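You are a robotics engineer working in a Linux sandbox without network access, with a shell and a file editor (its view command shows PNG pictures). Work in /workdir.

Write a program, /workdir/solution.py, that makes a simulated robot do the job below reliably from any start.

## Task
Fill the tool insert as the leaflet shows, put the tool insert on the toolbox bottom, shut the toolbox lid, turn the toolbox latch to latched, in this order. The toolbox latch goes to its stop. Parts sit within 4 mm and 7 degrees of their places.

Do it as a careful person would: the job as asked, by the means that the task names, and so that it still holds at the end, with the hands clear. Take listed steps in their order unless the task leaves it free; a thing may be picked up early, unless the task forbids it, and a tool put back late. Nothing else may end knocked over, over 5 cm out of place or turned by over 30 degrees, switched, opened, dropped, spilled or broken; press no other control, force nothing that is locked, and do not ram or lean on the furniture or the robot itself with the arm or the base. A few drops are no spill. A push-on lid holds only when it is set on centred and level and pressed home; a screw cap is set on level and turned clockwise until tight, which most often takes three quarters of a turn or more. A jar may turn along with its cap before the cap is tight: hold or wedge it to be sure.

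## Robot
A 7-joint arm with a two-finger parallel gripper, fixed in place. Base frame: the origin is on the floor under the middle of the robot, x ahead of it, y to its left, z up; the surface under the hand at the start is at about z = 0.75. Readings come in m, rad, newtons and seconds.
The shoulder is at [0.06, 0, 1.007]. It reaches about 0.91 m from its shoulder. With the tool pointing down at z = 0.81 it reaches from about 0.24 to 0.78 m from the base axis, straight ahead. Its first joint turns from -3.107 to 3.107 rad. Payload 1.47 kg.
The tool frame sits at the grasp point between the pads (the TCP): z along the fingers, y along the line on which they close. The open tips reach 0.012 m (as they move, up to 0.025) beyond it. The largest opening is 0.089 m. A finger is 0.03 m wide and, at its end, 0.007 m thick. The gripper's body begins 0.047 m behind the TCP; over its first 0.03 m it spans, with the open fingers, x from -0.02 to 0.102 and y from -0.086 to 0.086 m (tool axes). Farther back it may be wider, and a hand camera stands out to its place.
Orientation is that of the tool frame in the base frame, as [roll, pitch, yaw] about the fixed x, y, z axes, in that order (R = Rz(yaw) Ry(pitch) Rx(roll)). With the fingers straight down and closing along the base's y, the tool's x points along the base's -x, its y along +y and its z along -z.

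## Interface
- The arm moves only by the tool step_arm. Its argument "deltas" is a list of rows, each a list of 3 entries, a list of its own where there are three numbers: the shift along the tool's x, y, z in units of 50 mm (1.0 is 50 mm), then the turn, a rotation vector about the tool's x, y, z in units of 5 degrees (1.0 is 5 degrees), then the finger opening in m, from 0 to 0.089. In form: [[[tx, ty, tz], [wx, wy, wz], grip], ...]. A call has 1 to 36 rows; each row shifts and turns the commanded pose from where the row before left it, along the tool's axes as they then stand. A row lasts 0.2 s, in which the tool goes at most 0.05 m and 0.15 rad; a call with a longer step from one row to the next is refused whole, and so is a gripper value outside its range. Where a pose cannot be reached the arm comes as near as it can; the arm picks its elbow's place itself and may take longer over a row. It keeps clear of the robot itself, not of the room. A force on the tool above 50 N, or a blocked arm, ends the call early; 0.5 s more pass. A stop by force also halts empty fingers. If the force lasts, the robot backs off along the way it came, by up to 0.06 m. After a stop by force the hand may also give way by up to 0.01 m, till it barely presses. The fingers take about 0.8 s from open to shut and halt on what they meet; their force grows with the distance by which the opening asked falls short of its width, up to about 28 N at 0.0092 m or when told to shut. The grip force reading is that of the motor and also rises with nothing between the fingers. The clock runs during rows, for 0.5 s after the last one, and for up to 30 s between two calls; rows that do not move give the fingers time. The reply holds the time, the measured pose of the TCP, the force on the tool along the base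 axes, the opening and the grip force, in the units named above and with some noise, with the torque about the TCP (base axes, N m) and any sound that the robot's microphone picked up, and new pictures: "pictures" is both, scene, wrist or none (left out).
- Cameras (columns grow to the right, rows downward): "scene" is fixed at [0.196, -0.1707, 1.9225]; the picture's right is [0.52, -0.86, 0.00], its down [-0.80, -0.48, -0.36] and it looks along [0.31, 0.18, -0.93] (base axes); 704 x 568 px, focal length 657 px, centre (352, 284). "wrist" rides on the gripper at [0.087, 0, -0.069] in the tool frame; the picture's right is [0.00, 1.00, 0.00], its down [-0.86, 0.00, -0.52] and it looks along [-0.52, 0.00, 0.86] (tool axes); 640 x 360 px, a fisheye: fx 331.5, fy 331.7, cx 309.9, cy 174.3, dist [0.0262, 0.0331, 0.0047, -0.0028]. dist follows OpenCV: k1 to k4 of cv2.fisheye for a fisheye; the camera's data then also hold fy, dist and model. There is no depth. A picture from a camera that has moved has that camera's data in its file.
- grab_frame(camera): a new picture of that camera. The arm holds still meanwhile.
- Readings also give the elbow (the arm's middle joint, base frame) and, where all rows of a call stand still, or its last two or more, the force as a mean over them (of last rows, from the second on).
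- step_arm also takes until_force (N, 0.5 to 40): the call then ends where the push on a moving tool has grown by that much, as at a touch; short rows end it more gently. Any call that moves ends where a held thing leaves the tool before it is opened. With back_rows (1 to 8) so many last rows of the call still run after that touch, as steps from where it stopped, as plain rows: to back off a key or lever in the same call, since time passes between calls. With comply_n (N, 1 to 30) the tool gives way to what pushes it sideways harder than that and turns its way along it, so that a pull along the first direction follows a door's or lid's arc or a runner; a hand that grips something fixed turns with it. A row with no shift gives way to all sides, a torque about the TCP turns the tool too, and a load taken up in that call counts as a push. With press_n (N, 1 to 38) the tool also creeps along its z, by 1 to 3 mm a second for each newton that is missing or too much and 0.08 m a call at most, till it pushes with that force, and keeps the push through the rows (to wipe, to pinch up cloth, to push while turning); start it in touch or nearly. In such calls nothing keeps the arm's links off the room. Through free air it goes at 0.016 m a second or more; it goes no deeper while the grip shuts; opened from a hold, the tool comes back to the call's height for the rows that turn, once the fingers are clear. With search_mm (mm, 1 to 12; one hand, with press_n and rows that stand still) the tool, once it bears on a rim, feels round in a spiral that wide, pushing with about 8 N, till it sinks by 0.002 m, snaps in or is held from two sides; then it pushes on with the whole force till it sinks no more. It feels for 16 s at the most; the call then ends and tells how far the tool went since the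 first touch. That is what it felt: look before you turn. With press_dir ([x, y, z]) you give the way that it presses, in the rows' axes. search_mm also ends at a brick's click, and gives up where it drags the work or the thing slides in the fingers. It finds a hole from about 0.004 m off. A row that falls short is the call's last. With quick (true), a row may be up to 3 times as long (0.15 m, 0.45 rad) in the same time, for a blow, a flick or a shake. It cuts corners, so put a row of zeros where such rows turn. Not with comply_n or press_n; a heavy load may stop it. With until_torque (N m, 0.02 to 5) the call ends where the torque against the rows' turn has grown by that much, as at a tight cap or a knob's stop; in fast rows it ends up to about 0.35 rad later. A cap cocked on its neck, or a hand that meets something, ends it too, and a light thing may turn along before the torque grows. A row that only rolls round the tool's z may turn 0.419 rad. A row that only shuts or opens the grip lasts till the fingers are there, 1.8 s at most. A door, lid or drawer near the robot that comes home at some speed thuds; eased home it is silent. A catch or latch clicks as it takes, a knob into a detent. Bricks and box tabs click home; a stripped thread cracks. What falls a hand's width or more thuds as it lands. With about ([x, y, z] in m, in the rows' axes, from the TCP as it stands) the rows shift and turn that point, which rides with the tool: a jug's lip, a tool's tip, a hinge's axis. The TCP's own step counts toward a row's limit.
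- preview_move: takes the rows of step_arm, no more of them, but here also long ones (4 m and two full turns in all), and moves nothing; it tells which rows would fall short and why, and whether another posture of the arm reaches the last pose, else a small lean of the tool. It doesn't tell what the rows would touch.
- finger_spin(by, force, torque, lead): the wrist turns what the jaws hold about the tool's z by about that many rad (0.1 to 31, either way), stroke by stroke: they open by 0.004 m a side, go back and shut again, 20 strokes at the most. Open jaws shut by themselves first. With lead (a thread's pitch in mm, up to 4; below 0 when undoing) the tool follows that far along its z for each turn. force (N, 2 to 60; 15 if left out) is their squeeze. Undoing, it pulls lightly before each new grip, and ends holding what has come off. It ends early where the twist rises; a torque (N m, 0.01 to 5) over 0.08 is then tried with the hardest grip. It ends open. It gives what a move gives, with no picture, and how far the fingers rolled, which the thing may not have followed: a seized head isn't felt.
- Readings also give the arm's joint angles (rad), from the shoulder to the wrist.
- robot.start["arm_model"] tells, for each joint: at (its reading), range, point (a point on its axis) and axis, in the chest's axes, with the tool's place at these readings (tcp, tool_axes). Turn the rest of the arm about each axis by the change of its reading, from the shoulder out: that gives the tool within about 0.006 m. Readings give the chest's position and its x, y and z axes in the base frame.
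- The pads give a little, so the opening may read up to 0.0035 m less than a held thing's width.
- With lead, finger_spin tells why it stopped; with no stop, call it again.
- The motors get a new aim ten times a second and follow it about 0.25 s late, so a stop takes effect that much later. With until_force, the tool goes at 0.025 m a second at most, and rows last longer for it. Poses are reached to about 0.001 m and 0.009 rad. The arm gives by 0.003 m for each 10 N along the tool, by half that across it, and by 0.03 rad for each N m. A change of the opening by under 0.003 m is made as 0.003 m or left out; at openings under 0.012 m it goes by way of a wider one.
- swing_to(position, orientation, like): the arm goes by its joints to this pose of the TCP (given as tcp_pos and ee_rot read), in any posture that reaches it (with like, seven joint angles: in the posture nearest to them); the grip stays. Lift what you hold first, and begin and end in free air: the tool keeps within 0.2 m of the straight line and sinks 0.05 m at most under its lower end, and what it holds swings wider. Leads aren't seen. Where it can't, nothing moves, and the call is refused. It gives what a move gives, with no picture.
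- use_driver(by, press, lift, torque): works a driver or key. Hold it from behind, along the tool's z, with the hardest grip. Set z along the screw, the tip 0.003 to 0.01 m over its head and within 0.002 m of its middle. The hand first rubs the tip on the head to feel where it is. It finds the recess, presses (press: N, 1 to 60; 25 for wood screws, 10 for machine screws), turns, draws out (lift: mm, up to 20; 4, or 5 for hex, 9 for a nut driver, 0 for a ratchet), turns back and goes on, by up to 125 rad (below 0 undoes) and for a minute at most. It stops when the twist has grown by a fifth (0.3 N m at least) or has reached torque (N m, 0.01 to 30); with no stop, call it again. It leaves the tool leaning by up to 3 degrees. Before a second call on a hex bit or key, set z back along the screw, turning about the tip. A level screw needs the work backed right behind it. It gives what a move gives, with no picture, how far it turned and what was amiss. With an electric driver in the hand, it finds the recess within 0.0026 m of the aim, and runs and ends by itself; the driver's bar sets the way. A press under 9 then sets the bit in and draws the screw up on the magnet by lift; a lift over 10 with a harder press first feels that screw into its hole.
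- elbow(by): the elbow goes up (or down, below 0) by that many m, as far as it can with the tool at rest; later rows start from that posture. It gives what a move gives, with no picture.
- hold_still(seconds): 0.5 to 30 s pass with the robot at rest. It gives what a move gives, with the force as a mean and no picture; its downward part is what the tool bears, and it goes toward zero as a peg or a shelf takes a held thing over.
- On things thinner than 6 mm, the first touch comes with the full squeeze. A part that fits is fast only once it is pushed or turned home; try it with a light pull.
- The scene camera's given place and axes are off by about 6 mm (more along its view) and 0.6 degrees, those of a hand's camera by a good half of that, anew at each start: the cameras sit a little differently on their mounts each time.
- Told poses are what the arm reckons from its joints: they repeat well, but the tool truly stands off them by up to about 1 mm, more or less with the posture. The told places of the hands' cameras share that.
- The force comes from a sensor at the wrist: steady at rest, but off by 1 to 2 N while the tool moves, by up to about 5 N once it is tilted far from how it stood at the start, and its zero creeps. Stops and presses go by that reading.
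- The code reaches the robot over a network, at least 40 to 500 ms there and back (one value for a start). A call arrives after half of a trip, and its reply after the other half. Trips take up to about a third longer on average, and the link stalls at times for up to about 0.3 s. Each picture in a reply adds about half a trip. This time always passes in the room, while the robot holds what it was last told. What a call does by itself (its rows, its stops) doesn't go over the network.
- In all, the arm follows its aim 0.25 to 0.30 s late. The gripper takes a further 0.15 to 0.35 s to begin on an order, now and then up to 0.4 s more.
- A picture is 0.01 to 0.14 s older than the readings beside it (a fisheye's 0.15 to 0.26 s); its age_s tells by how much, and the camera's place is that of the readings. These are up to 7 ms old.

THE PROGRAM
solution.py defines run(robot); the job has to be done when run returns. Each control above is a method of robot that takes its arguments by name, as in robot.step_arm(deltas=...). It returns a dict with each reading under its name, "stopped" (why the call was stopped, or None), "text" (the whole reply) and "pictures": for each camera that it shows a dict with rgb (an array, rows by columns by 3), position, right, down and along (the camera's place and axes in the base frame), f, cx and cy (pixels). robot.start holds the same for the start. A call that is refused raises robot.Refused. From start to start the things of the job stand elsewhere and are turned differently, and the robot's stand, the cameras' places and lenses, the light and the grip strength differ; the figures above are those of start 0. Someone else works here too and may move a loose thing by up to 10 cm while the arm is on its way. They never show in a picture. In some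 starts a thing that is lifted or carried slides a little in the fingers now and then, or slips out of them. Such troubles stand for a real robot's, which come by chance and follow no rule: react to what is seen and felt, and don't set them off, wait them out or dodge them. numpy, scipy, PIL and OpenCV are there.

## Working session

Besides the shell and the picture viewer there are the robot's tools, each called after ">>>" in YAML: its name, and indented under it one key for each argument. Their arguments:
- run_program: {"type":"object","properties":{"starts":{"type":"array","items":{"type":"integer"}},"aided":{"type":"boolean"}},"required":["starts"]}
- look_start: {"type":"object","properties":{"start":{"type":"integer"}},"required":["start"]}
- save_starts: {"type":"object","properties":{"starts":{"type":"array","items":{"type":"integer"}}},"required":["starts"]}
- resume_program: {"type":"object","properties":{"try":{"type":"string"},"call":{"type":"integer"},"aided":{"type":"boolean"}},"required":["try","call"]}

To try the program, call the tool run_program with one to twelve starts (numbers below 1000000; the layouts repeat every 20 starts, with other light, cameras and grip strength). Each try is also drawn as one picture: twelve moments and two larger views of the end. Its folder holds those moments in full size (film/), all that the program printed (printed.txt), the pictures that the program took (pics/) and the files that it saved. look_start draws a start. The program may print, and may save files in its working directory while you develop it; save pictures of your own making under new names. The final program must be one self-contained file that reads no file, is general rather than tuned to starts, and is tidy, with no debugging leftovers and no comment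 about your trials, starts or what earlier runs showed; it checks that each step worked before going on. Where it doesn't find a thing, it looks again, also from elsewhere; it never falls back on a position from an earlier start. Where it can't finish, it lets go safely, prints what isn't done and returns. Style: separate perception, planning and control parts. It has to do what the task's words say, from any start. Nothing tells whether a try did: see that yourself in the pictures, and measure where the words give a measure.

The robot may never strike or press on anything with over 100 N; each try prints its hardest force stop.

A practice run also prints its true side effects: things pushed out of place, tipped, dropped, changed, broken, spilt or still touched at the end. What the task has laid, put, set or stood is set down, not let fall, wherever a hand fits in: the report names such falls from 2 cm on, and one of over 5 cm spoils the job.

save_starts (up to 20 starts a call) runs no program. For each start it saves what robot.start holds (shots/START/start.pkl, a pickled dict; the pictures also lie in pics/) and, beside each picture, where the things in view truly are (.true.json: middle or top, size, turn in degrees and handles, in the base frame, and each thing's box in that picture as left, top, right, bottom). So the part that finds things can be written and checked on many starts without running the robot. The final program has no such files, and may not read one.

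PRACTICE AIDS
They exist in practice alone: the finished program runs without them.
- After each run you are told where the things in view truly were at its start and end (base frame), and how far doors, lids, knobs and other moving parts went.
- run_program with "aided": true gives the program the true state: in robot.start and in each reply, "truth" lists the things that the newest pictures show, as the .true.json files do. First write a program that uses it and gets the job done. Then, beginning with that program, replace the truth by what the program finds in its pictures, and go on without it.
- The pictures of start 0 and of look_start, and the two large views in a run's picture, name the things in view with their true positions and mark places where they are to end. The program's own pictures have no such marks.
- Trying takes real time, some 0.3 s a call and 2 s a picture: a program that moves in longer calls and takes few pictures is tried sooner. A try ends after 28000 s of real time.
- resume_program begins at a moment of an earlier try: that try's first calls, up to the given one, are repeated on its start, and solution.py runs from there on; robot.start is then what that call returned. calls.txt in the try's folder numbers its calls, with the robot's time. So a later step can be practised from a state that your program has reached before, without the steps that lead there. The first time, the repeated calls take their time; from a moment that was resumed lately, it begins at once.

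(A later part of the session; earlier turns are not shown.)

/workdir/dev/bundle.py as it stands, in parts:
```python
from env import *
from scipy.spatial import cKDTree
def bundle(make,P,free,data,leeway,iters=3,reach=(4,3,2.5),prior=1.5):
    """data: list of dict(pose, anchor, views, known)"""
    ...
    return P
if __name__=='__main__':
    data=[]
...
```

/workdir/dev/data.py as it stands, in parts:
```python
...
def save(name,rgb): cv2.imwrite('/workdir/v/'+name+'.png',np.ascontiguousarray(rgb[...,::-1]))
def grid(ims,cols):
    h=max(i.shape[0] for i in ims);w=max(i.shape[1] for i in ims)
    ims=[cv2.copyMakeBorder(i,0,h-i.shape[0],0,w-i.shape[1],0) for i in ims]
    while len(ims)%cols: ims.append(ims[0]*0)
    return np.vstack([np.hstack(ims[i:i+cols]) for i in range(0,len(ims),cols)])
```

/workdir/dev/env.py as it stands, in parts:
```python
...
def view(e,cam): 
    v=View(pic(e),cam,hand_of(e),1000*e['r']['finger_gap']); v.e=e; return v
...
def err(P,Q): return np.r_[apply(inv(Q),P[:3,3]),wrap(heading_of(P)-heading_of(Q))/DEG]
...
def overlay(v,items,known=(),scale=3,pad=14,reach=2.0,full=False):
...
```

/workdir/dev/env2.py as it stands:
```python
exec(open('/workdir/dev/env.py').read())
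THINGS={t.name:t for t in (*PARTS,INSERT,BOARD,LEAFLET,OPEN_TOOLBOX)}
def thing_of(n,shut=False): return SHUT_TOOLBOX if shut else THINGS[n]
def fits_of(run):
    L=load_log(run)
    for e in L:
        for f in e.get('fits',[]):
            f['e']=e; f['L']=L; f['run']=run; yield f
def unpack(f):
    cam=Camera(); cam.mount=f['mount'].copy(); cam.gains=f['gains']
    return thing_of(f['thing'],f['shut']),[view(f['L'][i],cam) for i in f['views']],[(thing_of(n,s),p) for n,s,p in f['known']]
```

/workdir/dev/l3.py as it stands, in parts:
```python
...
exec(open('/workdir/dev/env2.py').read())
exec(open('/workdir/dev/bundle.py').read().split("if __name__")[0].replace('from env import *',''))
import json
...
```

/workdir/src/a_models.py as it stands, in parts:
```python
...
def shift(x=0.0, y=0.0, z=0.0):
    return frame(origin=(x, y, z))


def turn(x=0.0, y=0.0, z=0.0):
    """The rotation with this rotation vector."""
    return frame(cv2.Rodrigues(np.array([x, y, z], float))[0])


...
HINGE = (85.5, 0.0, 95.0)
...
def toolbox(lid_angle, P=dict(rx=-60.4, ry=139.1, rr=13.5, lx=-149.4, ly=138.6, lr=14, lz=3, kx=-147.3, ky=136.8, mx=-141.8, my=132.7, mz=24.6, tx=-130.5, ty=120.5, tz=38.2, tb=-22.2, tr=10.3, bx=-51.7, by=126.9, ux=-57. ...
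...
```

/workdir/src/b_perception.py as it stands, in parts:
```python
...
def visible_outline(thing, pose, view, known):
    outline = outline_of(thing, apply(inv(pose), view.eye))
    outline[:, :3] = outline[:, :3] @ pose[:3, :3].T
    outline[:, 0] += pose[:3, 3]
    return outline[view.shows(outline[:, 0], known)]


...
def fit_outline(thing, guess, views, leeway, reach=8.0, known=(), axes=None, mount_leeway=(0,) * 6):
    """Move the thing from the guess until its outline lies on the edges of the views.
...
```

>>> run_program:
  starts: [42,59,44,46,48,57,58,43]
  aided: true

```text
start 42: the program ran to its end; ended at 1646 s after 626 calls; force stops 0; side effects: none; picture: runs/016_start42/film.png
truly, at the start (base frame, m): tool insert middle [0.527, 0.045, 0.782], turned 90.0 degrees; big cross-head screwdriver middle [0.502, -0.182, 0.76], turned -93.0 degrees; mains tester screwdriver middle [0.574, -0.19, 0.756], turned -73.0 degrees; slim flat screwdriver middle [0.459, -0.279, 0.755], turned 94.0 degrees; slim cross-head screwdriver middle [0.585, -0.398, 0.755], turned 35.0 degrees; red wrench socket middle [0.698, 0.055, 0.771], turned -90.0 degrees; yellow wrench socket middle [0.656, 0.046, 0.771], turned -173.0 degrees; green wrench socket middle [0.719, 0.009, 0.771], turned 134.0 degrees; white wrench socket middle [0.623, 0.022, 0.771], turned -10.0 degrees; purple wrench socket middle [0.74, 0.102, 0.758], turned 91.0 degrees; pink wrench socket middle [0.673, 0.085, 0.771], turned 21.0 degrees; toolbox bottom top [0.589, 0.385, 0.754], turned -100.0 degrees; toolbox lid middle [0.732, 0.359, 0.897], turned to 120.0 degrees (shut 0.0, open 120.0); toolbox latch middle [0.524, 0.396, 0.81], turned to 160.0 degrees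 (shut 0.0, open 160.0); tester flag label middle [0.56, -0.214, 0.754], turned to 4.0 degrees (shut 0.0, open 170.0)
truly, at the end (base frame, m): toolbox lid middle [0.601, 0.38, 0.871], turned to -0.0 degrees (shut 0.0, open 120.0); toolbox latch middle [0.525, 0.393, 0.81], turned to 160.0 degrees (shut 0.0, open 160.0)
truly, parts that move: toolbox lid turns from 0 (shut) to 120 (open) degrees: 120 at the start, -0 to 120 on the way, -0 at the end; toolbox latch turns from 0 (shut) to 160 (open) degrees: 160 at the start, 160 to 160 on the way, 160 at the end; tester flag label turns from 0 (shut) to 170 (open) degrees: 4 at the start, -6.6 to 4.1 on the way, -6.4 at the end; right tray link turns from 0 (shut) to 120 (open) degrees: 120 at the start, -0 to 120 on the way, -0 at the end; toolbox tray turns from 0 (shut) to 120 (open) degrees: 120 at the start, -0 to 120 on the way, -0 at the end; left tray link turns from 0 (shut) to 120 (open) degrees: 120 at the start, -0 to 120 on the way, -0 at the end; toolbox handle turns from 0 (shut) to 90 (open) degrees: -0 at the start, -0 to -0 on the way, -0 at the end
Setback: the big cross-head screwdriver can't be put in its place as it is held
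Setback: the big cross-head screwdriver can't be put in its place as it is held
Setback: the big cross-head screwdriver can't be put in its place as it is held
Setback: the big cross-head screwdriver can't be put in its place as it is held
Setback: the big cross-head screwdriver can't be put in its place as it is held
Setback: the big cross-head screwdriver can't be put in its place as it is held
Setback: the purple socket didn't go down into its place
Setback: the purple socket didn't go down into its place
Setback: the purple socket didn't go down into its place
Setback: the purple socket didn't go down into its place
Setback: the purple socket didn't go down into its place
Setback: the toolbox can't be found
Setback: the toolbox can't be found
Not done: shutting the lid, latching the toolbox (the toolbox can't be found).

start 59: the program ran to its end; ended at 1317 s after 501 calls; force stops 0; side effects: none; picture: runs/016_start59/film.png
truly, at the start (base frame, m): tool insert middle [0.585, -0.029, 0.782], turned -90.0 degrees; big cross-head screwdriver middle [0.518, -0.246, 0.76], turned -58.0 degrees; mains tester screwdriver middle [0.672, -0.228, 0.756], turned -67.0 degrees; slim flat screwdriver middle [0.654, -0.358, 0.755], turned -22.0 degrees; slim cross-head screwdriver middle [0.577, -0.507, 0.755], turned 2.0 degrees; red wrench socket middle [0.671, -0.083, 0.771], turned 169.0 degrees; yellow wrench socket middle [0.692, 0.001, 0.771], turned -90.0 degrees; green wrench socket middle [0.748, -0.091, 0.771], turned -90.0 degrees; white wrench socket middle [0.707, -0.083, 0.771], turned 32.0 degrees; purple wrench socket middle [0.748, 0.001, 0.771], turned -90.0 degrees; pink wrench socket middle [0.651, -0.046, 0.759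], turned 89.0 degrees; toolbox bottom top [0.623, 0.271, 0.754], turned -99.0 degrees; toolbox lid middle [0.767, 0.248, 0.897], turned to 120.0 degrees (shut 0.0, open 120.0); toolbox latch middle [0.558, 0.282, 0.81], turned to 160.0 degrees (shut 0.0, open 160.0)
truly, at the end (base frame, m): toolbox lid middle [0.64, 0.268, 0.871], turned to -0.0 degrees (shut 0.0, open 120.0); toolbox latch middle [0.564, 0.28, 0.81], turned to 160.0 degrees (shut 0.0, open 160.0)
truly, parts that move: toolbox lid turns from 0 (shut) to 120 (open) degrees: 120 at the start, -0 to 120 on the way, -0 at the end; toolbox latch turns from 0 (shut) to 160 (open) degrees: 160 at the start, 160 to 160 on the way, 160 at the end; toolbox tray turns from 0 (shut) to 120 (open) degrees: 120 at the start, -0 to 120 on the way, -0 at the end; right tray link turns from 0 (shut) to 120 (open) degrees: 120 at the start, -0 to 120 on the way, -0 at the end; tester flag label turns from 0 (shut) to 170 (open) degrees: 4 at the start, -2.5 to 4.1 on the way, -2.5 at the end; left tray link turns from 0 (shut) to 120 (open) degrees: 120 at the start, -0 to 120 on the way, -0 at the end; toolbox handle turns from 0 (shut) to 90 (open) degrees: -0 at the start, -0 to -0 on the way, -0 at the end
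Setback: the views of the tool insert don't agree
Setback: the pink socket can't be put in its place as it is held
Setback: the pink socket can't be put in its place as it is held
Setback: the pink socket can't be put in its place as it is held
Setback: the pink socket can't be put in its place as it is held
Setback: the pink socket can't be put in its place as it is held
Setback: the pink socket can't be put in its place as it is held
Setback: the pink socket can't be put in its place as it is held
Setback: the pink socket can't be put in its place as it is held
Setback: the pink socket can't be put in its place as it is held
Setback: the pink socket can't be put in its place as it is held
Setback: the pink socket didn't go down into its place
Setback: the pink socket can't be put in its place as it is held
Setback: the pink socket can't be put in its place as it is held
Setback: the pink socket can't be put in its place as it is held
Setback: the pink socket can't be put in its place as it is held
Setback: the toolbox can't be found
Setback: the toolbox can't be found
Not done: shutting the lid, latching the toolbox (the toolbox can't be found).

start 44: the program ran to its end; ended at 1505 s after 587 calls; force stops 0; side effects: none; picture: runs/016_start44/film.png
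truly, at the start (base frame, m): tool insert middle [0.484, -0.34, 0.782], turned -129.0 degrees; big cross-head screwdriver middle [0.28, -0.447, 0.76], turned -100.0 degrees; mains tester screwdriver middle [0.435, -0.524, 0.756], turned -133.0 degrees; slim flat screwdriver middle [0.321, -0.581, 0.755], turned 49.0 degrees; slim cross-head screwdriver middle [0.123, -0.643, 0.755], turned -34.0 degrees; red wrench socket middle [0.603, -0.455, 0.771], turned -135.0 degrees; yellow wrench socket middle [0.586, -0.37, 0.771], turned -71.0 degrees; green wrench socket middle [0.571, -0.487, 0.771], turned -135.0 degrees; white wrench socket middle [0.552, -0.463, 0.771], turned 27.0 degrees; purple wrench socket middle [0.586, -0.428, 0.771], turned 139.0 degrees; pink wrench socket middle [0.547, -0.404, 0.771], turned 140.0 degrees; toolbox bottom top [0.731, -0.156, 0.754], turned -136.0 degrees; toolbox lid middle [0.833, -0.26, 0.897], turned to 120.0 degrees (shut 0.0, open 120.0); toolbox latch middle [0.685, -0.108, 0.81], turned to 160.0 degrees (shut 0.0, open 160.0)
truly, at the end (base frame, m): toolbox bottom top [0.73, -0.159, 0.754], turned -136.0 degrees; toolbox lid middle [0.738, -0.167, 0.871], turned to -0.0 degrees (shut 0.0, open 120.0); toolbox latch middle [0.684, -0.112, 0.81], turned to 160.0 degrees (shut 0.0, open 160.0)
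truly, parts that move: toolbox lid turns from 0 (shut) to 120 (open) degrees: 120 at the start, -0 to 120 on the way, -0 at the end; toolbox latch turns from 0 (shut) to 160 (open) degrees: 160 at the start, 160 to 160 on the way, 160 at the end; right tray link turns from 0 (shut) to 120 (open) degrees: 120 at the start, -0 to 120 on the way, -0 at the end; toolbox tray turns from 0 (shut) to 120 (open) degrees: 120 at the start, -0 to 120 on the way, -0 at the end; tester flag label turns from 0 (shut) to 170 (open) degrees: 4 at the start, -2.6 to 4.1 on the way, -2.4 at the end; left tray link turns from 0 (shut) to 120 (open) degrees: 120 at the start, -0 to 120 on the way, -0 at the end; toolbox handle turns from 0 (shut) to 90 (open) degrees: -0 at the start, -0 to -0 on the way, -0 at the end
Setback: the purple socket didn't go down into its place
Setback: the purple socket didn't go down into its place
Setback: the purple socket slipped out of the fingers
Setback: the purple socket slipped out of the fingers
Setback: the purple socket didn't go down into its place
Setback: the purple socket can't be put in its place as it is held
Setback: the purple socket can't be put in its place as it is held
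Setback: the purple socket can't be put in its place as it is held
Setback: the purple socket can't be put in its place as it is held
Setback: the toolbox can't be found
Setback: the toolbox can't be found
Not done: shutting the lid, latching the toolbox (the toolbox can't be found).

start 46: the program ran to its end; ended at 1282 s after 477 calls; force stops 0; side effects: none; picture: runs/016_start46/film.png
truly, at the start (base frame, m): tool insert middle [0.529, 0.008, 0.782], turned -83.0 degrees; big cross-head screwdriver middle [0.491, -0.21, 0.76], turned -78.0 degrees; mains tester screwdriver middle [0.619, -0.248, 0.756], turned -73.0 degrees; slim flat screwdriver middle [0.489, -0.421, 0.755], turned 45.0 degrees; slim cross-head screwdriver middle [0.631, -0.493, 0.755], turned 39.0 degrees; red wrench socket middle [0.698, 0.005, 0.771], turned -90.0 degrees; yellow wrench socket middle [0.642, 0.051, 0.771], turned -90.0 degrees; green wrench socket middle [0.698, -0.041, 0.771], turned -90.0 degrees; white wrench socket middle [0.631, -0.039, 0.771], turned -110.0 degrees; purple wrench socket middle [0.698, 0.051, 0.771], turned -90.0 degrees; pink wrench socket middle [0.642, 0.005, 0.771], turned -90.0 degrees; toolbox bottom top [0.566, 0.331, 0.754], turned -63.0 degrees; toolbox lid middle [0.696, 0.398, 0.897], turned to 120.0 degrees (shut 0.0, open 120.0); toolbox latch middle [0.507, 0.301, 0.81], turned to 160.0 degrees (shut 0.0, open 160.0); left tray link middle [0.553, 0.471, 0.851], turned to 120.0 degrees (shut 0.0, open 120.0); toolbox tray middle [0.648, 0.378, 0.866], turned to 120.0 degrees (shut 0.0, open 120.0)
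truly, at the end (base frame, m): toolbox lid middle [0.578, 0.339, 0.871], turned to -0.0 degrees (shut 0.0, open 120.0); toolbox latch middle [0.509, 0.303, 0.81], turned to 160.0 degrees (shut 0.0, open 160.0)
truly, parts that move: toolbox lid turns from 0 (shut) to 120 (open) degrees: 120 at the start, -0 to 120 on the way, -0 at the end; toolbox latch turns from 0 (shut) to 160 (open) degrees: 160 at the start, 160 to 160 on the way, 160 at the end; left tray link turns from 0 (shut) to 120 (open) degrees: 120 at the start, -0 to 120 on the way, -0 at the end; toolbox tray turns from 0 (shut) to 120 (open) degrees: 120 at the start, -0 to 120 on the way, -0 at the end; right tray link turns from 0 (shut) to 120 (open) degrees: 120 at the start, -0 to 120 on the way, -0 at the end; tester flag label turns from 0 (shut) to 170 (open) degrees: 4 at the start, -33.6 to 4.1 on the way, -33.6 at the end; toolbox handle turns from 0 (shut) to 90 (open) degrees: -0 at the start, -0 to -0 on the way, -0 at the end
Setback: the fingers didn't get hold of the slim cross-head screwdriver
Setback: the red socket slipped out of the fingers
Setback: the toolbox can't be found
Setback: the toolbox can't be found
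Not done: shutting the lid, latching the toolbox (the toolbox can't be found).

start 48: the program ran to its end; ended at 1329 s after 492 calls; force stops 0; side effects: none; picture: runs/016_start48/film.png
truly, at the start (base frame, m): tool insert middle [0.507, 0.008, 0.782], turned 70.0 degrees; big cross-head screwdriver middle [0.482, -0.221, 0.76], turned -68.0 degrees; mains tester screwdriver middle [0.618, -0.229, 0.756], turned -28.0 degrees; slim flat screwdriver middle [0.523, -0.359, 0.755], turned 173.0 degrees; slim cross-head screwdriver middle [0.515, -0.453, 0.755], turned 25.0 degrees; red wrench socket middle [0.717, -0.012, 0.771], turned 11.0 degrees; yellow wrench socket middle [0.672, 0.014, 0.771], turned 174.0 degrees; green wrench socket middle [0.63, 0.054, 0.771], turned -55.0 degrees; white wrench socket middle [0.642, -0.041, 0.771], turned -90.0 degrees; purple wrench socket middle [0.698, 0.051, 0.771], turned -90.0 degrees; pink wrench socket middle [0.642, 0.005, 0.771], turned -90.0 degrees; toolbox bottom top [0.548, 0.338, 0.754], turned -68.0 degrees; toolbox lid middle [0.683, 0.393, 0.897], turned to 120.0 degrees (shut 0.0, open 120.0); toolbox latch middle [0.487, 0.312, 0.81], turned to 160.0 degrees (shut 0.0, open 160.0); right tray link middle [0.647, 0.237, 0.851], turned to 120.0 degrees (shut 0.0, open 120.0)
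truly, at the end (base frame, m): toolbox lid middle [0.561, 0.34, 0.871], turned to -0.0 degrees (shut 0.0, open 120.0); toolbox latch middle [0.49, 0.31, 0.81], turned to 160.0 degrees (shut 0.0, open 160.0)
truly, parts that move: toolbox lid turns from 0 (shut) to 120 (open) degrees: 120 at the start, -0 to 120 on the way, -0 at the end; toolbox latch turns from 0 (shut) to 160 (open) degrees: 160 at the start, 160 to 160 on the way, 160 at the end; right tray link turns from 0 (shut) to 120 (open) degrees: 120 at the start, -0 to 120 on the way, -0 at the end; toolbox tray turns from 0 (shut) to 120 (open) degrees: 120 at the start, -0 to 120 on the way, -0 at the end; tester flag label turns from 0 (shut) to 170 (open) degrees: 4 at the start, -2.9 to 4.1 on the way, -2.7 at the end; left tray link turns from 0 (shut) to 120 (open) degrees: 120 at the start, -0 to 120 on the way, -0 at the end; toolbox handle turns from 0 (shut) to 90 (open) degrees: -0 at the start, -0 to -0 on the way, -0 at the end
Setback: the yellow socket slipped out of the fingers
Setback: the toolbox can't be found
Setback: the toolbox can't be found
Not done: shutting the lid, latching the toolbox (the toolbox can't be found).

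start 57: the program ran to its end; ended at 1249 s after 498 calls; force stops 0; side effects: none; picture: runs/016_start57/film.png
truly, at the start (base frame, m): tool insert middle [0.525, 0.043, 0.782], turned -94.0 degrees; big cross-head screwdriver middle [0.459, -0.193, 0.76], turned -66.0 degrees; mains tester screwdriver middle [0.635, -0.177, 0.756], turned -23.0 degrees; slim flat screwdriver middle [0.552, -0.325, 0.755], turned 70.0 degrees; slim cross-head screwdriver middle [0.587, -0.454, 0.755], turned 39.0 degrees; red wrench socket middle [0.698, 0.005, 0.771], turned -90.0 degrees; yellow wrench socket middle [0.621, 0.047, 0.771], turned 62.0 degrees; green wrench socket middle [0.698, -0.041, 0.771], turned -90.0 degrees; white wrench socket middle [0.642, -0.041, 0.771], turned -90.0 degrees; purple wrench socket middle [0.698, 0.051, 0.771], turned -90.0 degrees; pink wrench socket middle [0.645, 0.015, 0.771], turned -173.0 degrees; toolbox bottom top [0.59, 0.335, 0.754], turned -69.0 degrees; toolbox lid middle [0.726, 0.388, 0.897], turned to 120.0 degrees (shut 0.0, open 120.0); toolbox latch middle [0.529, 0.311, 0.81], turned to 160.0 degrees (shut 0.0, open 160.0)
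truly, at the end (base frame, m): toolbox lid middle [0.604, 0.338, 0.871], turned to -0.0 degrees (shut 0.0, open 120.0); toolbox latch middle [0.532, 0.31, 0.81], turned to 160.0 degrees (shut 0.0, open 160.0)
truly, parts that move: toolbox lid turns from 0 (shut) to 120 (open) degrees: 120 at the start, -0 to 120 on the way, -0 at the end; toolbox latch turns from 0 (shut) to 160 (open) degrees: 160 at the start, 160 to 160 on the way, 160 at the end; right tray link turns from 0 (shut) to 120 (open) degrees: 120 at the start, -0 to 120 on the way, -0 at the end; toolbox tray turns from 0 (shut) to 120 (open) degrees: 120 at the start, -0 to 120 on the way, -0 at the end; tester flag label turns from 0 (shut) to 170 (open) degrees: 4 at the start, -175 to 4.1 on the way, -139.3 at the end; left tray link turns from 0 (shut) to 120 (open) degrees: 120 at the start, -0 to 120 on the way, -0 at the end; toolbox handle turns from 0 (shut) to 90 (open) degrees: -0 at the start, -0 to -0 on the way, -0 at the end
Setback: the mains tester can't be put in its place as it is held
Setback: the mains tester can't be put in its place as it is held
Setback: the mains tester can't be put in its place as it is held
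Setback: the mains tester can't be put in its place as it is held
Setback: the mains tester can't be put in its place as it is held
Setback: the mains tester can't be put in its place as it is held
Setback: the mains tester can't be put in its place as it is held
Setback: the mains tester can't be put in its place as it is held
Setback: the toolbox can't be found
Setback: the toolbox can't be found
Not done: shutting the lid, latching the toolbox (the toolbox can't be found).

start 58: the program ran to its end; ended at 1189 s after 482 calls; force stops 0; side effects: none; picture: runs/016_start58/film.png
truly, at the start (base frame, m): tool insert middle [0.53, -0.063, 0.782], turned -37.0 degrees; big cross-head screwdriver middle [0.523, -0.28, 0.76], turned -84.0 degrees; mains tester screwdriver middle [0.679, -0.33, 0.756], turned -41.0 degrees; slim flat screwdriver middle [0.607, -0.465, 0.755], turned 32.0 degrees; slim cross-head screwdriver middle [0.589, -0.528, 0.755], turned 20.0 degrees; red wrench socket middle [0.737, -0.042, 0.771], turned 108.0 degrees; yellow wrench socket middle [0.674, 0.005, 0.771], turned -58.0 degrees; green wrench socket middle [0.745, -0.077, 0.771], turned -92.0 degrees; white wrench socket middle [0.689, -0.075, 0.771], turned -92.0 degrees; purple wrench socket middle [0.738, 0.001, 0.771], turned -144.0 degrees; pink wrench socket middle [0.691, -0.029, 0.771], turned -92.0 degrees; toolbox bottom top [0.603, 0.295, 0.754], turned -73.0 degrees; toolbox lid middle [0.743, 0.337, 0.897], turned to 120.0 degrees (shut 0.0, open 120.0); toolbox latch middle [0.54, 0.275, 0.81], turned to 160.0 degrees (shut 0.0, open 160.0)
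truly, at the end (base frame, m): toolbox lid middle [0.616, 0.299, 0.871], turned to -0.0 degrees (shut 0.0, open 120.0); toolbox latch middle [0.542, 0.276, 0.81], turned to 160.0 degrees (shut 0.0, open 160.0)
truly, parts that move: toolbox lid turns from 0 (shut) to 120 (open) degrees: 120 at the start, -0 to 120 on the way, -0 at the end; toolbox latch turns from 0 (shut) to 160 (open) degrees: 160 at the start, 160 to 160 on the way, 160 at the end; toolbox tray turns from 0 (shut) to 120 (open) degrees: 120 at the start, -0 to 120 on the way, -0 at the end; right tray link turns from 0 (shut) to 120 (open) degrees: 120 at the start, -0 to 120 on the way, -0 at the end; tester flag label turns from 0 (shut) to 170 (open) degrees: 4 at the start, -3 to 4.1 on the way, -2.7 at the end; left tray link turns from 0 (shut) to 120 (open) degrees: 120 at the start, -0 to 120 on the way, -0 at the end; toolbox handle turns from 0 (shut) to 90 (open) degrees: -0 at the start, -0 to -0 on the way, -0 at the end
Setback: the views of the tool insert don't agree
Setback: the big cross-head screwdriver can't be put in its place as it is held
Setback: the big cross-head screwdriver can't be put in its place as it is held
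Setback: the big cross-head screwdriver can't be put in its place as it is held
Setback: the hand was stopped on its way
Setback: the toolbox can't be found
Setback: the toolbox can't be found
Not done: shutting the lid, latching the toolbox (the toolbox can't be found).

start 43: the program ran to its end; ended at 1247 s after 456 calls; force stops 0; side effects: none; picture: runs/016_start43/film.png
truly, at the start (base frame, m): tool insert middle [0.483, 0.042, 0.782], turned -57.0 degrees; big cross-head screwdriver middle [0.461, -0.176, 0.76], turned -68.0 degrees; mains tester screwdriver middle [0.545, -0.186, 0.756], turned -84.0 degrees; slim flat screwdriver middle [0.45, -0.411, 0.755], turned 95.0 degrees; slim cross-head screwdriver middle [0.611, -0.429, 0.755], turned 17.0 degrees; red wrench socket middle [0.698, 0.005, 0.771], turned -90.0 degrees; yellow wrench socket middle [0.642, 0.051, 0.771], turned -90.0 degrees; green wrench socket middle [0.667, -0.004, 0.771], turned -146.0 degrees; white wrench socket middle [0.655, -0.042, 0.771], turned -169.0 degrees; purple wrench socket middle [0.693, 0.036, 0.771], turned -134.0 degrees; pink wrench socket middle [0.627, 0.012, 0.771], turned -157.0 degrees; toolbox bottom top [0.551, 0.337, 0.754], turned -74.0 degrees; toolbox lid middle [0.691, 0.377, 0.897], turned to 120.0 degrees (shut 0.0, open 120.0); toolbox latch middle [0.487, 0.319, 0.81], turned to 160.0 degrees (shut 0.0, open 160.0); left tray link middle [0.566, 0.477, 0.851], turned to 120.0 degrees (shut 0.0, open 120.0); toolbox tray middle [0.64, 0.367, 0.866], turned to 120.0 degrees (shut 0.0, open 120.0)
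truly, at the end (base frame, m): toolbox lid middle [0.564, 0.339, 0.871], turned to -0.0 degrees (shut 0.0, open 120.0); toolbox latch middle [0.49, 0.318, 0.81], turned to 160.0 degrees (shut 0.0, open 160.0)
truly, parts that move: toolbox lid turns from 0 (shut) to 120 (open) degrees: 120 at the start, -0 to 120 on the way, -0 at the end; toolbox latch turns from 0 (shut) to 160 (open) degrees: 160 at the start, 160 to 160 on the way, 160 at the end; left tray link turns from 0 (shut) to 120 (open) degrees: 120 at the start, -0 to 120 on the way, -0 at the end; toolbox tray turns from 0 (shut) to 120 (open) degrees: 120 at the start, -0 to 120 on the way, -0 at the end; right tray link turns from 0 (shut) to 120 (open) degrees: 120 at the start, -0 to 120 on the way, -0 at the end; tester flag label turns from 0 (shut) to 170 (open) degrees: 4 at the start, -7.5 to 4.1 on the way, -7.2 at the end; toolbox handle turns from 0 (shut) to 90 (open) degrees: -0 at the start, -0 to -0 on the way, -0 at the end
Setback: the slim flat screwdriver can't be put in its place as it is held
Setback: the slim flat screwdriver can't be put in its place as it is held
Setback: the slim flat screwdriver can't be put in its place as it is held
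Setback: the toolbox can't be found
Setback: the toolbox can't be found
Not done: shutting the lid, latching the toolbox (the toolbox can't be found).
```

```bash
cd /workdir; for s in 42 46 58; do grep -v '^   #' runs/016_start$s/p.txt | sed -n '/== shut_lid/,$p' | cut -c1-150 | head -14; grep 'real s' runs/016_start$s/p.txt; done
cat > dev/l4.py <<'EOF'
exec(open('/workdir/dev/env2.py').read())
ims=[]
for s in (42,46):
    F=[f for f in fits_of('016_start%d'%s) if f['shut']]
    f=F[0]; th,V,K=unpack(f)
    ims+=[overlay(v,[(th,f['pose'])],K,scale=1.3,full=True) for v in V]
save('a',grid(ims,2))
EOF
python dev/l4.py
```

```text
== shut_lid  @490 
== find toolbox @490 
  fit locate toolbox ok [85 94] c0.59 s0.5 [ 0.8 -0.5 -0.  -0.  -0.   0.2]
   preview every row is in reach
  fit keep_up toolbox ok [81] c0.90 s0.0 [-0.5 -1.4  0.   0.   0.   0.1]
== lead toolbox   @498 
  fit locate toolbox FAIL [89 74] c0.87 s3.2 [ 4.2 -0.7  0.  -0.   0.  -0. ]
  detect toolbox NONE 0.5s
== shut_lid  @509 
== find toolbox @509 
  fit locate toolbox FAIL [19 13] c0.00 s1.0 [-3.3  8.7  0.   0.  -0.  -0.7]
  detect toolbox NONE 0.6s
  fit locate toolbox FAIL [40] c0.00 s0.0 [ 1.8  6.4  0.  -0.  -0.  -0.4]
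  detect toolbox NONE 0.3s
real s 2464
== shut_lid  @336 
== find toolbox @336 
  fit locate toolbox ok [87 96] c0.59 s0.5 [ 0.5  1.2  0.  -0.   0.   0.2]
   preview every row is in reach
  fit keep_up toolbox ok [84] c0.84 s0.0 [ 0.  -1.  -0.  -0.  -0.   0.1]
== lead toolbox   @344 
  fit locate toolbox FAIL [92 89] c0.90 s3.0 [ 4.8  1.6 -0.   0.   0.  -0.1]
  detect toolbox NONE 0.5s
== shut_lid  @356 
== find toolbox @356 
  fit locate toolbox FAIL [28 27] c0.01 s1.9 [-4.4 -7.3 -0.  -0.  -0.  -0.1]
  detect toolbox NONE 0.5s
  fit locate toolbox FAIL [25] c0.06 s0.0 [-5.9  5.6 -0.  -0.  -0.  -0.7]
  detect toolbox NONE 0.3s
real s 1953
== shut_lid  @356 
== find toolbox @356 
  fit locate toolbox ok [85 86] c0.62 s0.3 [-0.   0.6 -0.  -0.   0.   0.1]
   preview every row is in reach
  fit keep_up toolbox ok [84] c0.98 s0.0 [ 0.2 -1.  -0.  -0.  -0.   0.2]
== lead toolbox   @364 
  fit locate toolbox FAIL [90 71] c0.90 s3.1 [ 4.7  0.7 -0.   0.   0.  -0.1]
  detect toolbox NONE 0.5s
== shut_lid  @376 
== find toolbox @376 
  fit locate toolbox FAIL [30 22] c0.00 s0.9 [-3.2 -8.  -0.   0.  -0.  -0.1]
  detect toolbox NONE 0.6s
  fit locate toolbox FAIL [19] c0.05 s0.0 [ 5.3  3.8 -0.   0.   0.   3.5]
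  detect toolbox NONE 0.3s
real s 1863
```

View /workdir/v/a.png

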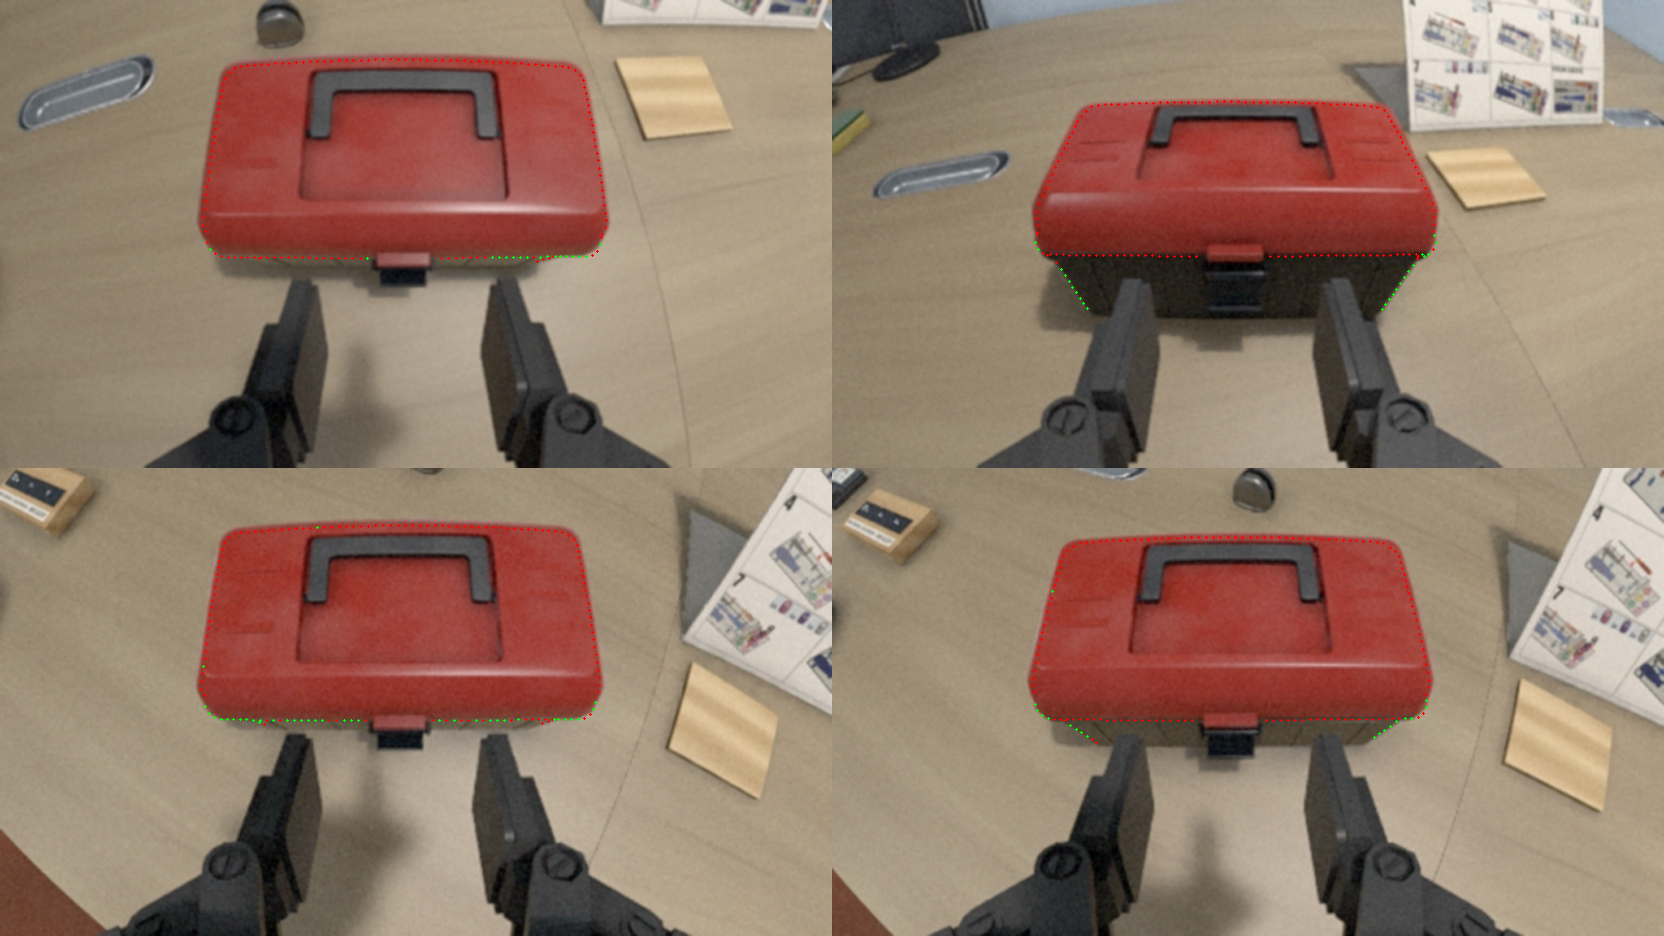

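```bash
cd /workdir
cat > dev/l5.py <<'EOF'
exec(open('/workdir/dev/env2.py').read())
exec(open('/workdir/dev/bundle.py').read().split("if __name__")[0].replace('from env import *',''))
def tbox(T):
    lid=T['toolbox lid']; hd=np.arctan2(lid['axis'][1],lid['axis'][0])-np.pi/2
    return shift(*(1000*np.array(lid['pivot'])))@turn(z=hd)@shift(*-np.array(HINGE))
data=[]
for s in (42,59,44,46,48,57,58,43):
    F=[f for f in fits_of('016_start%d'%s) if f['thing']=='toolbox']; k=[i for i,f in enumerate(F) if f['shut']][0]
    fo=F[k-2]; f=F[k]; th,V,K=unpack(f)
    anchor=fo['pose'].copy(); anchor[:2,3]+=(tbox(f['e']['truth'])-tbox(fo['e']['truth']))[:2,3]
    more=[view(e,V[0].camera) for e in f['L'][f['e']['i']+1:] if 'file' in e][:9]
    more=[v for v in more if len(visible_outline(th,anchor,v,()))>80][::2][:3]
    print(s,err(fo['pose'],tbox(fo['e']['truth'])),err(f['pose'],anchor),len(more))
    data.append(dict(anchor=anchor,pose=anchor.copy(),views=V+more))
P=toolbox.__defaults__[0]
P=bundle(lambda P:toolbox(0,P),P,'lx ly kx ky mx my mz tx ty tz tb tr bx by ux uy'.split(),data,(.7,.7,.1,0,0,.005),6,reach=(6,5,4,3,2.5),prior=4)
th=toolbox(0,P)
for d in data:
    f=fit_outline(th,d['anchor']@shift(3,3),d['views'][:2],(8,8,0,0,0,.3),10); print(err(f.pose,d['anchor']),np.round(f.support,2),round(f.strain,1))
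pickle.dump(P,open('v/P.pkl','wb'))
save('a',grid([overlay(v,[(th,d['pose'])],scale=1.3,full=True) for d in data[:1] for v in d['views'][:4]],2))
EOF
python dev/l5.py | cut -c1-260
```

```text
42 [ 0.29  0.39 -0.    0.69] [1.46 0.51 0.   0.11] 3
59 [-1.77  0.49  0.   -0.22] [-3.14 -0.96 -0.   -0.03] 3
44 [-0.44 -0.71  0.    0.22] [ 2.36 -0.16  0.   -0.04] 3
46 [-0.03  1.2  -0.   -0.07] [ 2.14 -0.2   0.    0.03] 3
48 [-0.7   1.79  0.    0.4 ] [ 1.57 -0.5   0.   -0.33] 3
57 [ 0.68 -0.15  0.    0.09] [ 1.58 -0.92 -0.   -0.35] 3
58 [-0.49  0.72  0.    0.11] [2.65 0.34 0.   0.06] 3
43 [ 0.4  -0.52 -0.    0.2 ] [ 1.24 -0.38  0.   -0.08] 3
0 support 0.16 {'lx': -146.47, 'ly': 139.43, 'kx': -147.97, 'ky': 138.6, 'mx': -138.78, 'my': 132.19, 'mz': 31.7, 'tx': -130.47, 'ty': 124.08, 'tz': 40.4, 'tb': -21.04, 'tr': 10.09, 'bx': -51.52, 'by': 125.98, 'ux': -57.33, 'uy': 133.94}
1 support 0.66 {'lx': -146.08, 'ly': 139.54, 'kx': -147.04, 'ky': 138.59, 'mx': -138.76, 'my': 131.84, 'mz': 32.27, 'tx': -130.46, 'ty': 124.4, 'tz': 40.62, 'tb': -21.52, 'tr': 10.34, 'bx': -51.8, 'by': 125.49, 'ux': -57.41, 'uy': 133.93}
2 support 0.70 {'lx': -145.92, 'ly': 139.64, 'kx': -146.96, 'ky': 138.98, 'mx': -138.8, 'my': 131.8, 'mz': 32.31, 'tx': -130.44, 'ty': 124.31, 'tz': 40.79, 'tb': -21.75, 'tr': 10.49, 'bx': -52.01, 'by': 125.16, 'ux': -57.5, 'uy': 133.85}
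3 support 0.70 {'lx': -145.89, 'ly': 139.7, 'kx': -146.91, 'ky': 138.87, 'mx': -138.78, 'my': 131.81, 'mz': 32.31, 'tx': -130.42, 'ty': 124.23, 'tz': 40.92, 'tb': -21.94, 'tr': 10.59, 'bx': -52.11, 'by': 125.03, 'ux': -57.53, 'uy': 133.76}
4 support 0.70 {'lx': -145.87, 'ly': 139.63, 'kx': -146.89, 'ky': 138.98, 'mx': -138.8, 'my': 131.82, 'mz': 32.28, 'tx': -130.41, 'ty': 124.15, 'tz': 41.01, 'tb': -22.07, 'tr': 10.65, 'bx': -52.18, 'by': 124.97, 'ux': -57.47, 'uy': 133.77}
5 support 0.70 {'lx': -145.87, 'ly': 139.69, 'kx': -146.89, 'ky': 138.87, 'mx': -138.77, 'my': 131.8, 'mz': 32.32, 'tx': -130.4, 'ty': 124.1, 'tz': 41.07, 'tb': -22.18, 'tr': 10.7, 'bx': -52.22, 'by': 124.92, 'ux': -57.45, 'uy': 133.8}
[-0.1   1.06 -0.    0.06] [0.92 0.97] 0.4
[ 0.32 -0.39 -0.    0.  ] [0.9  0.94] 0.2
[ 0.54  0.61 -0.   -0.12] [0.92 0.98] 0.3
[ 0.31 -0.04 -0.    0.15] [0.95 0.96] 0.2
[-0.13  0.06 -0.   -0.32] [0.95 0.97] 0.5
[-0.09 -0.3  -0.   -0.33] [0.96 0.98] 0.4
[ 0.8   1.2  -0.    0.09] [0.93 0.98] 0.5
[-0.43  0.28 -0.   -0.09] [0.95 0.98] 0.1
```

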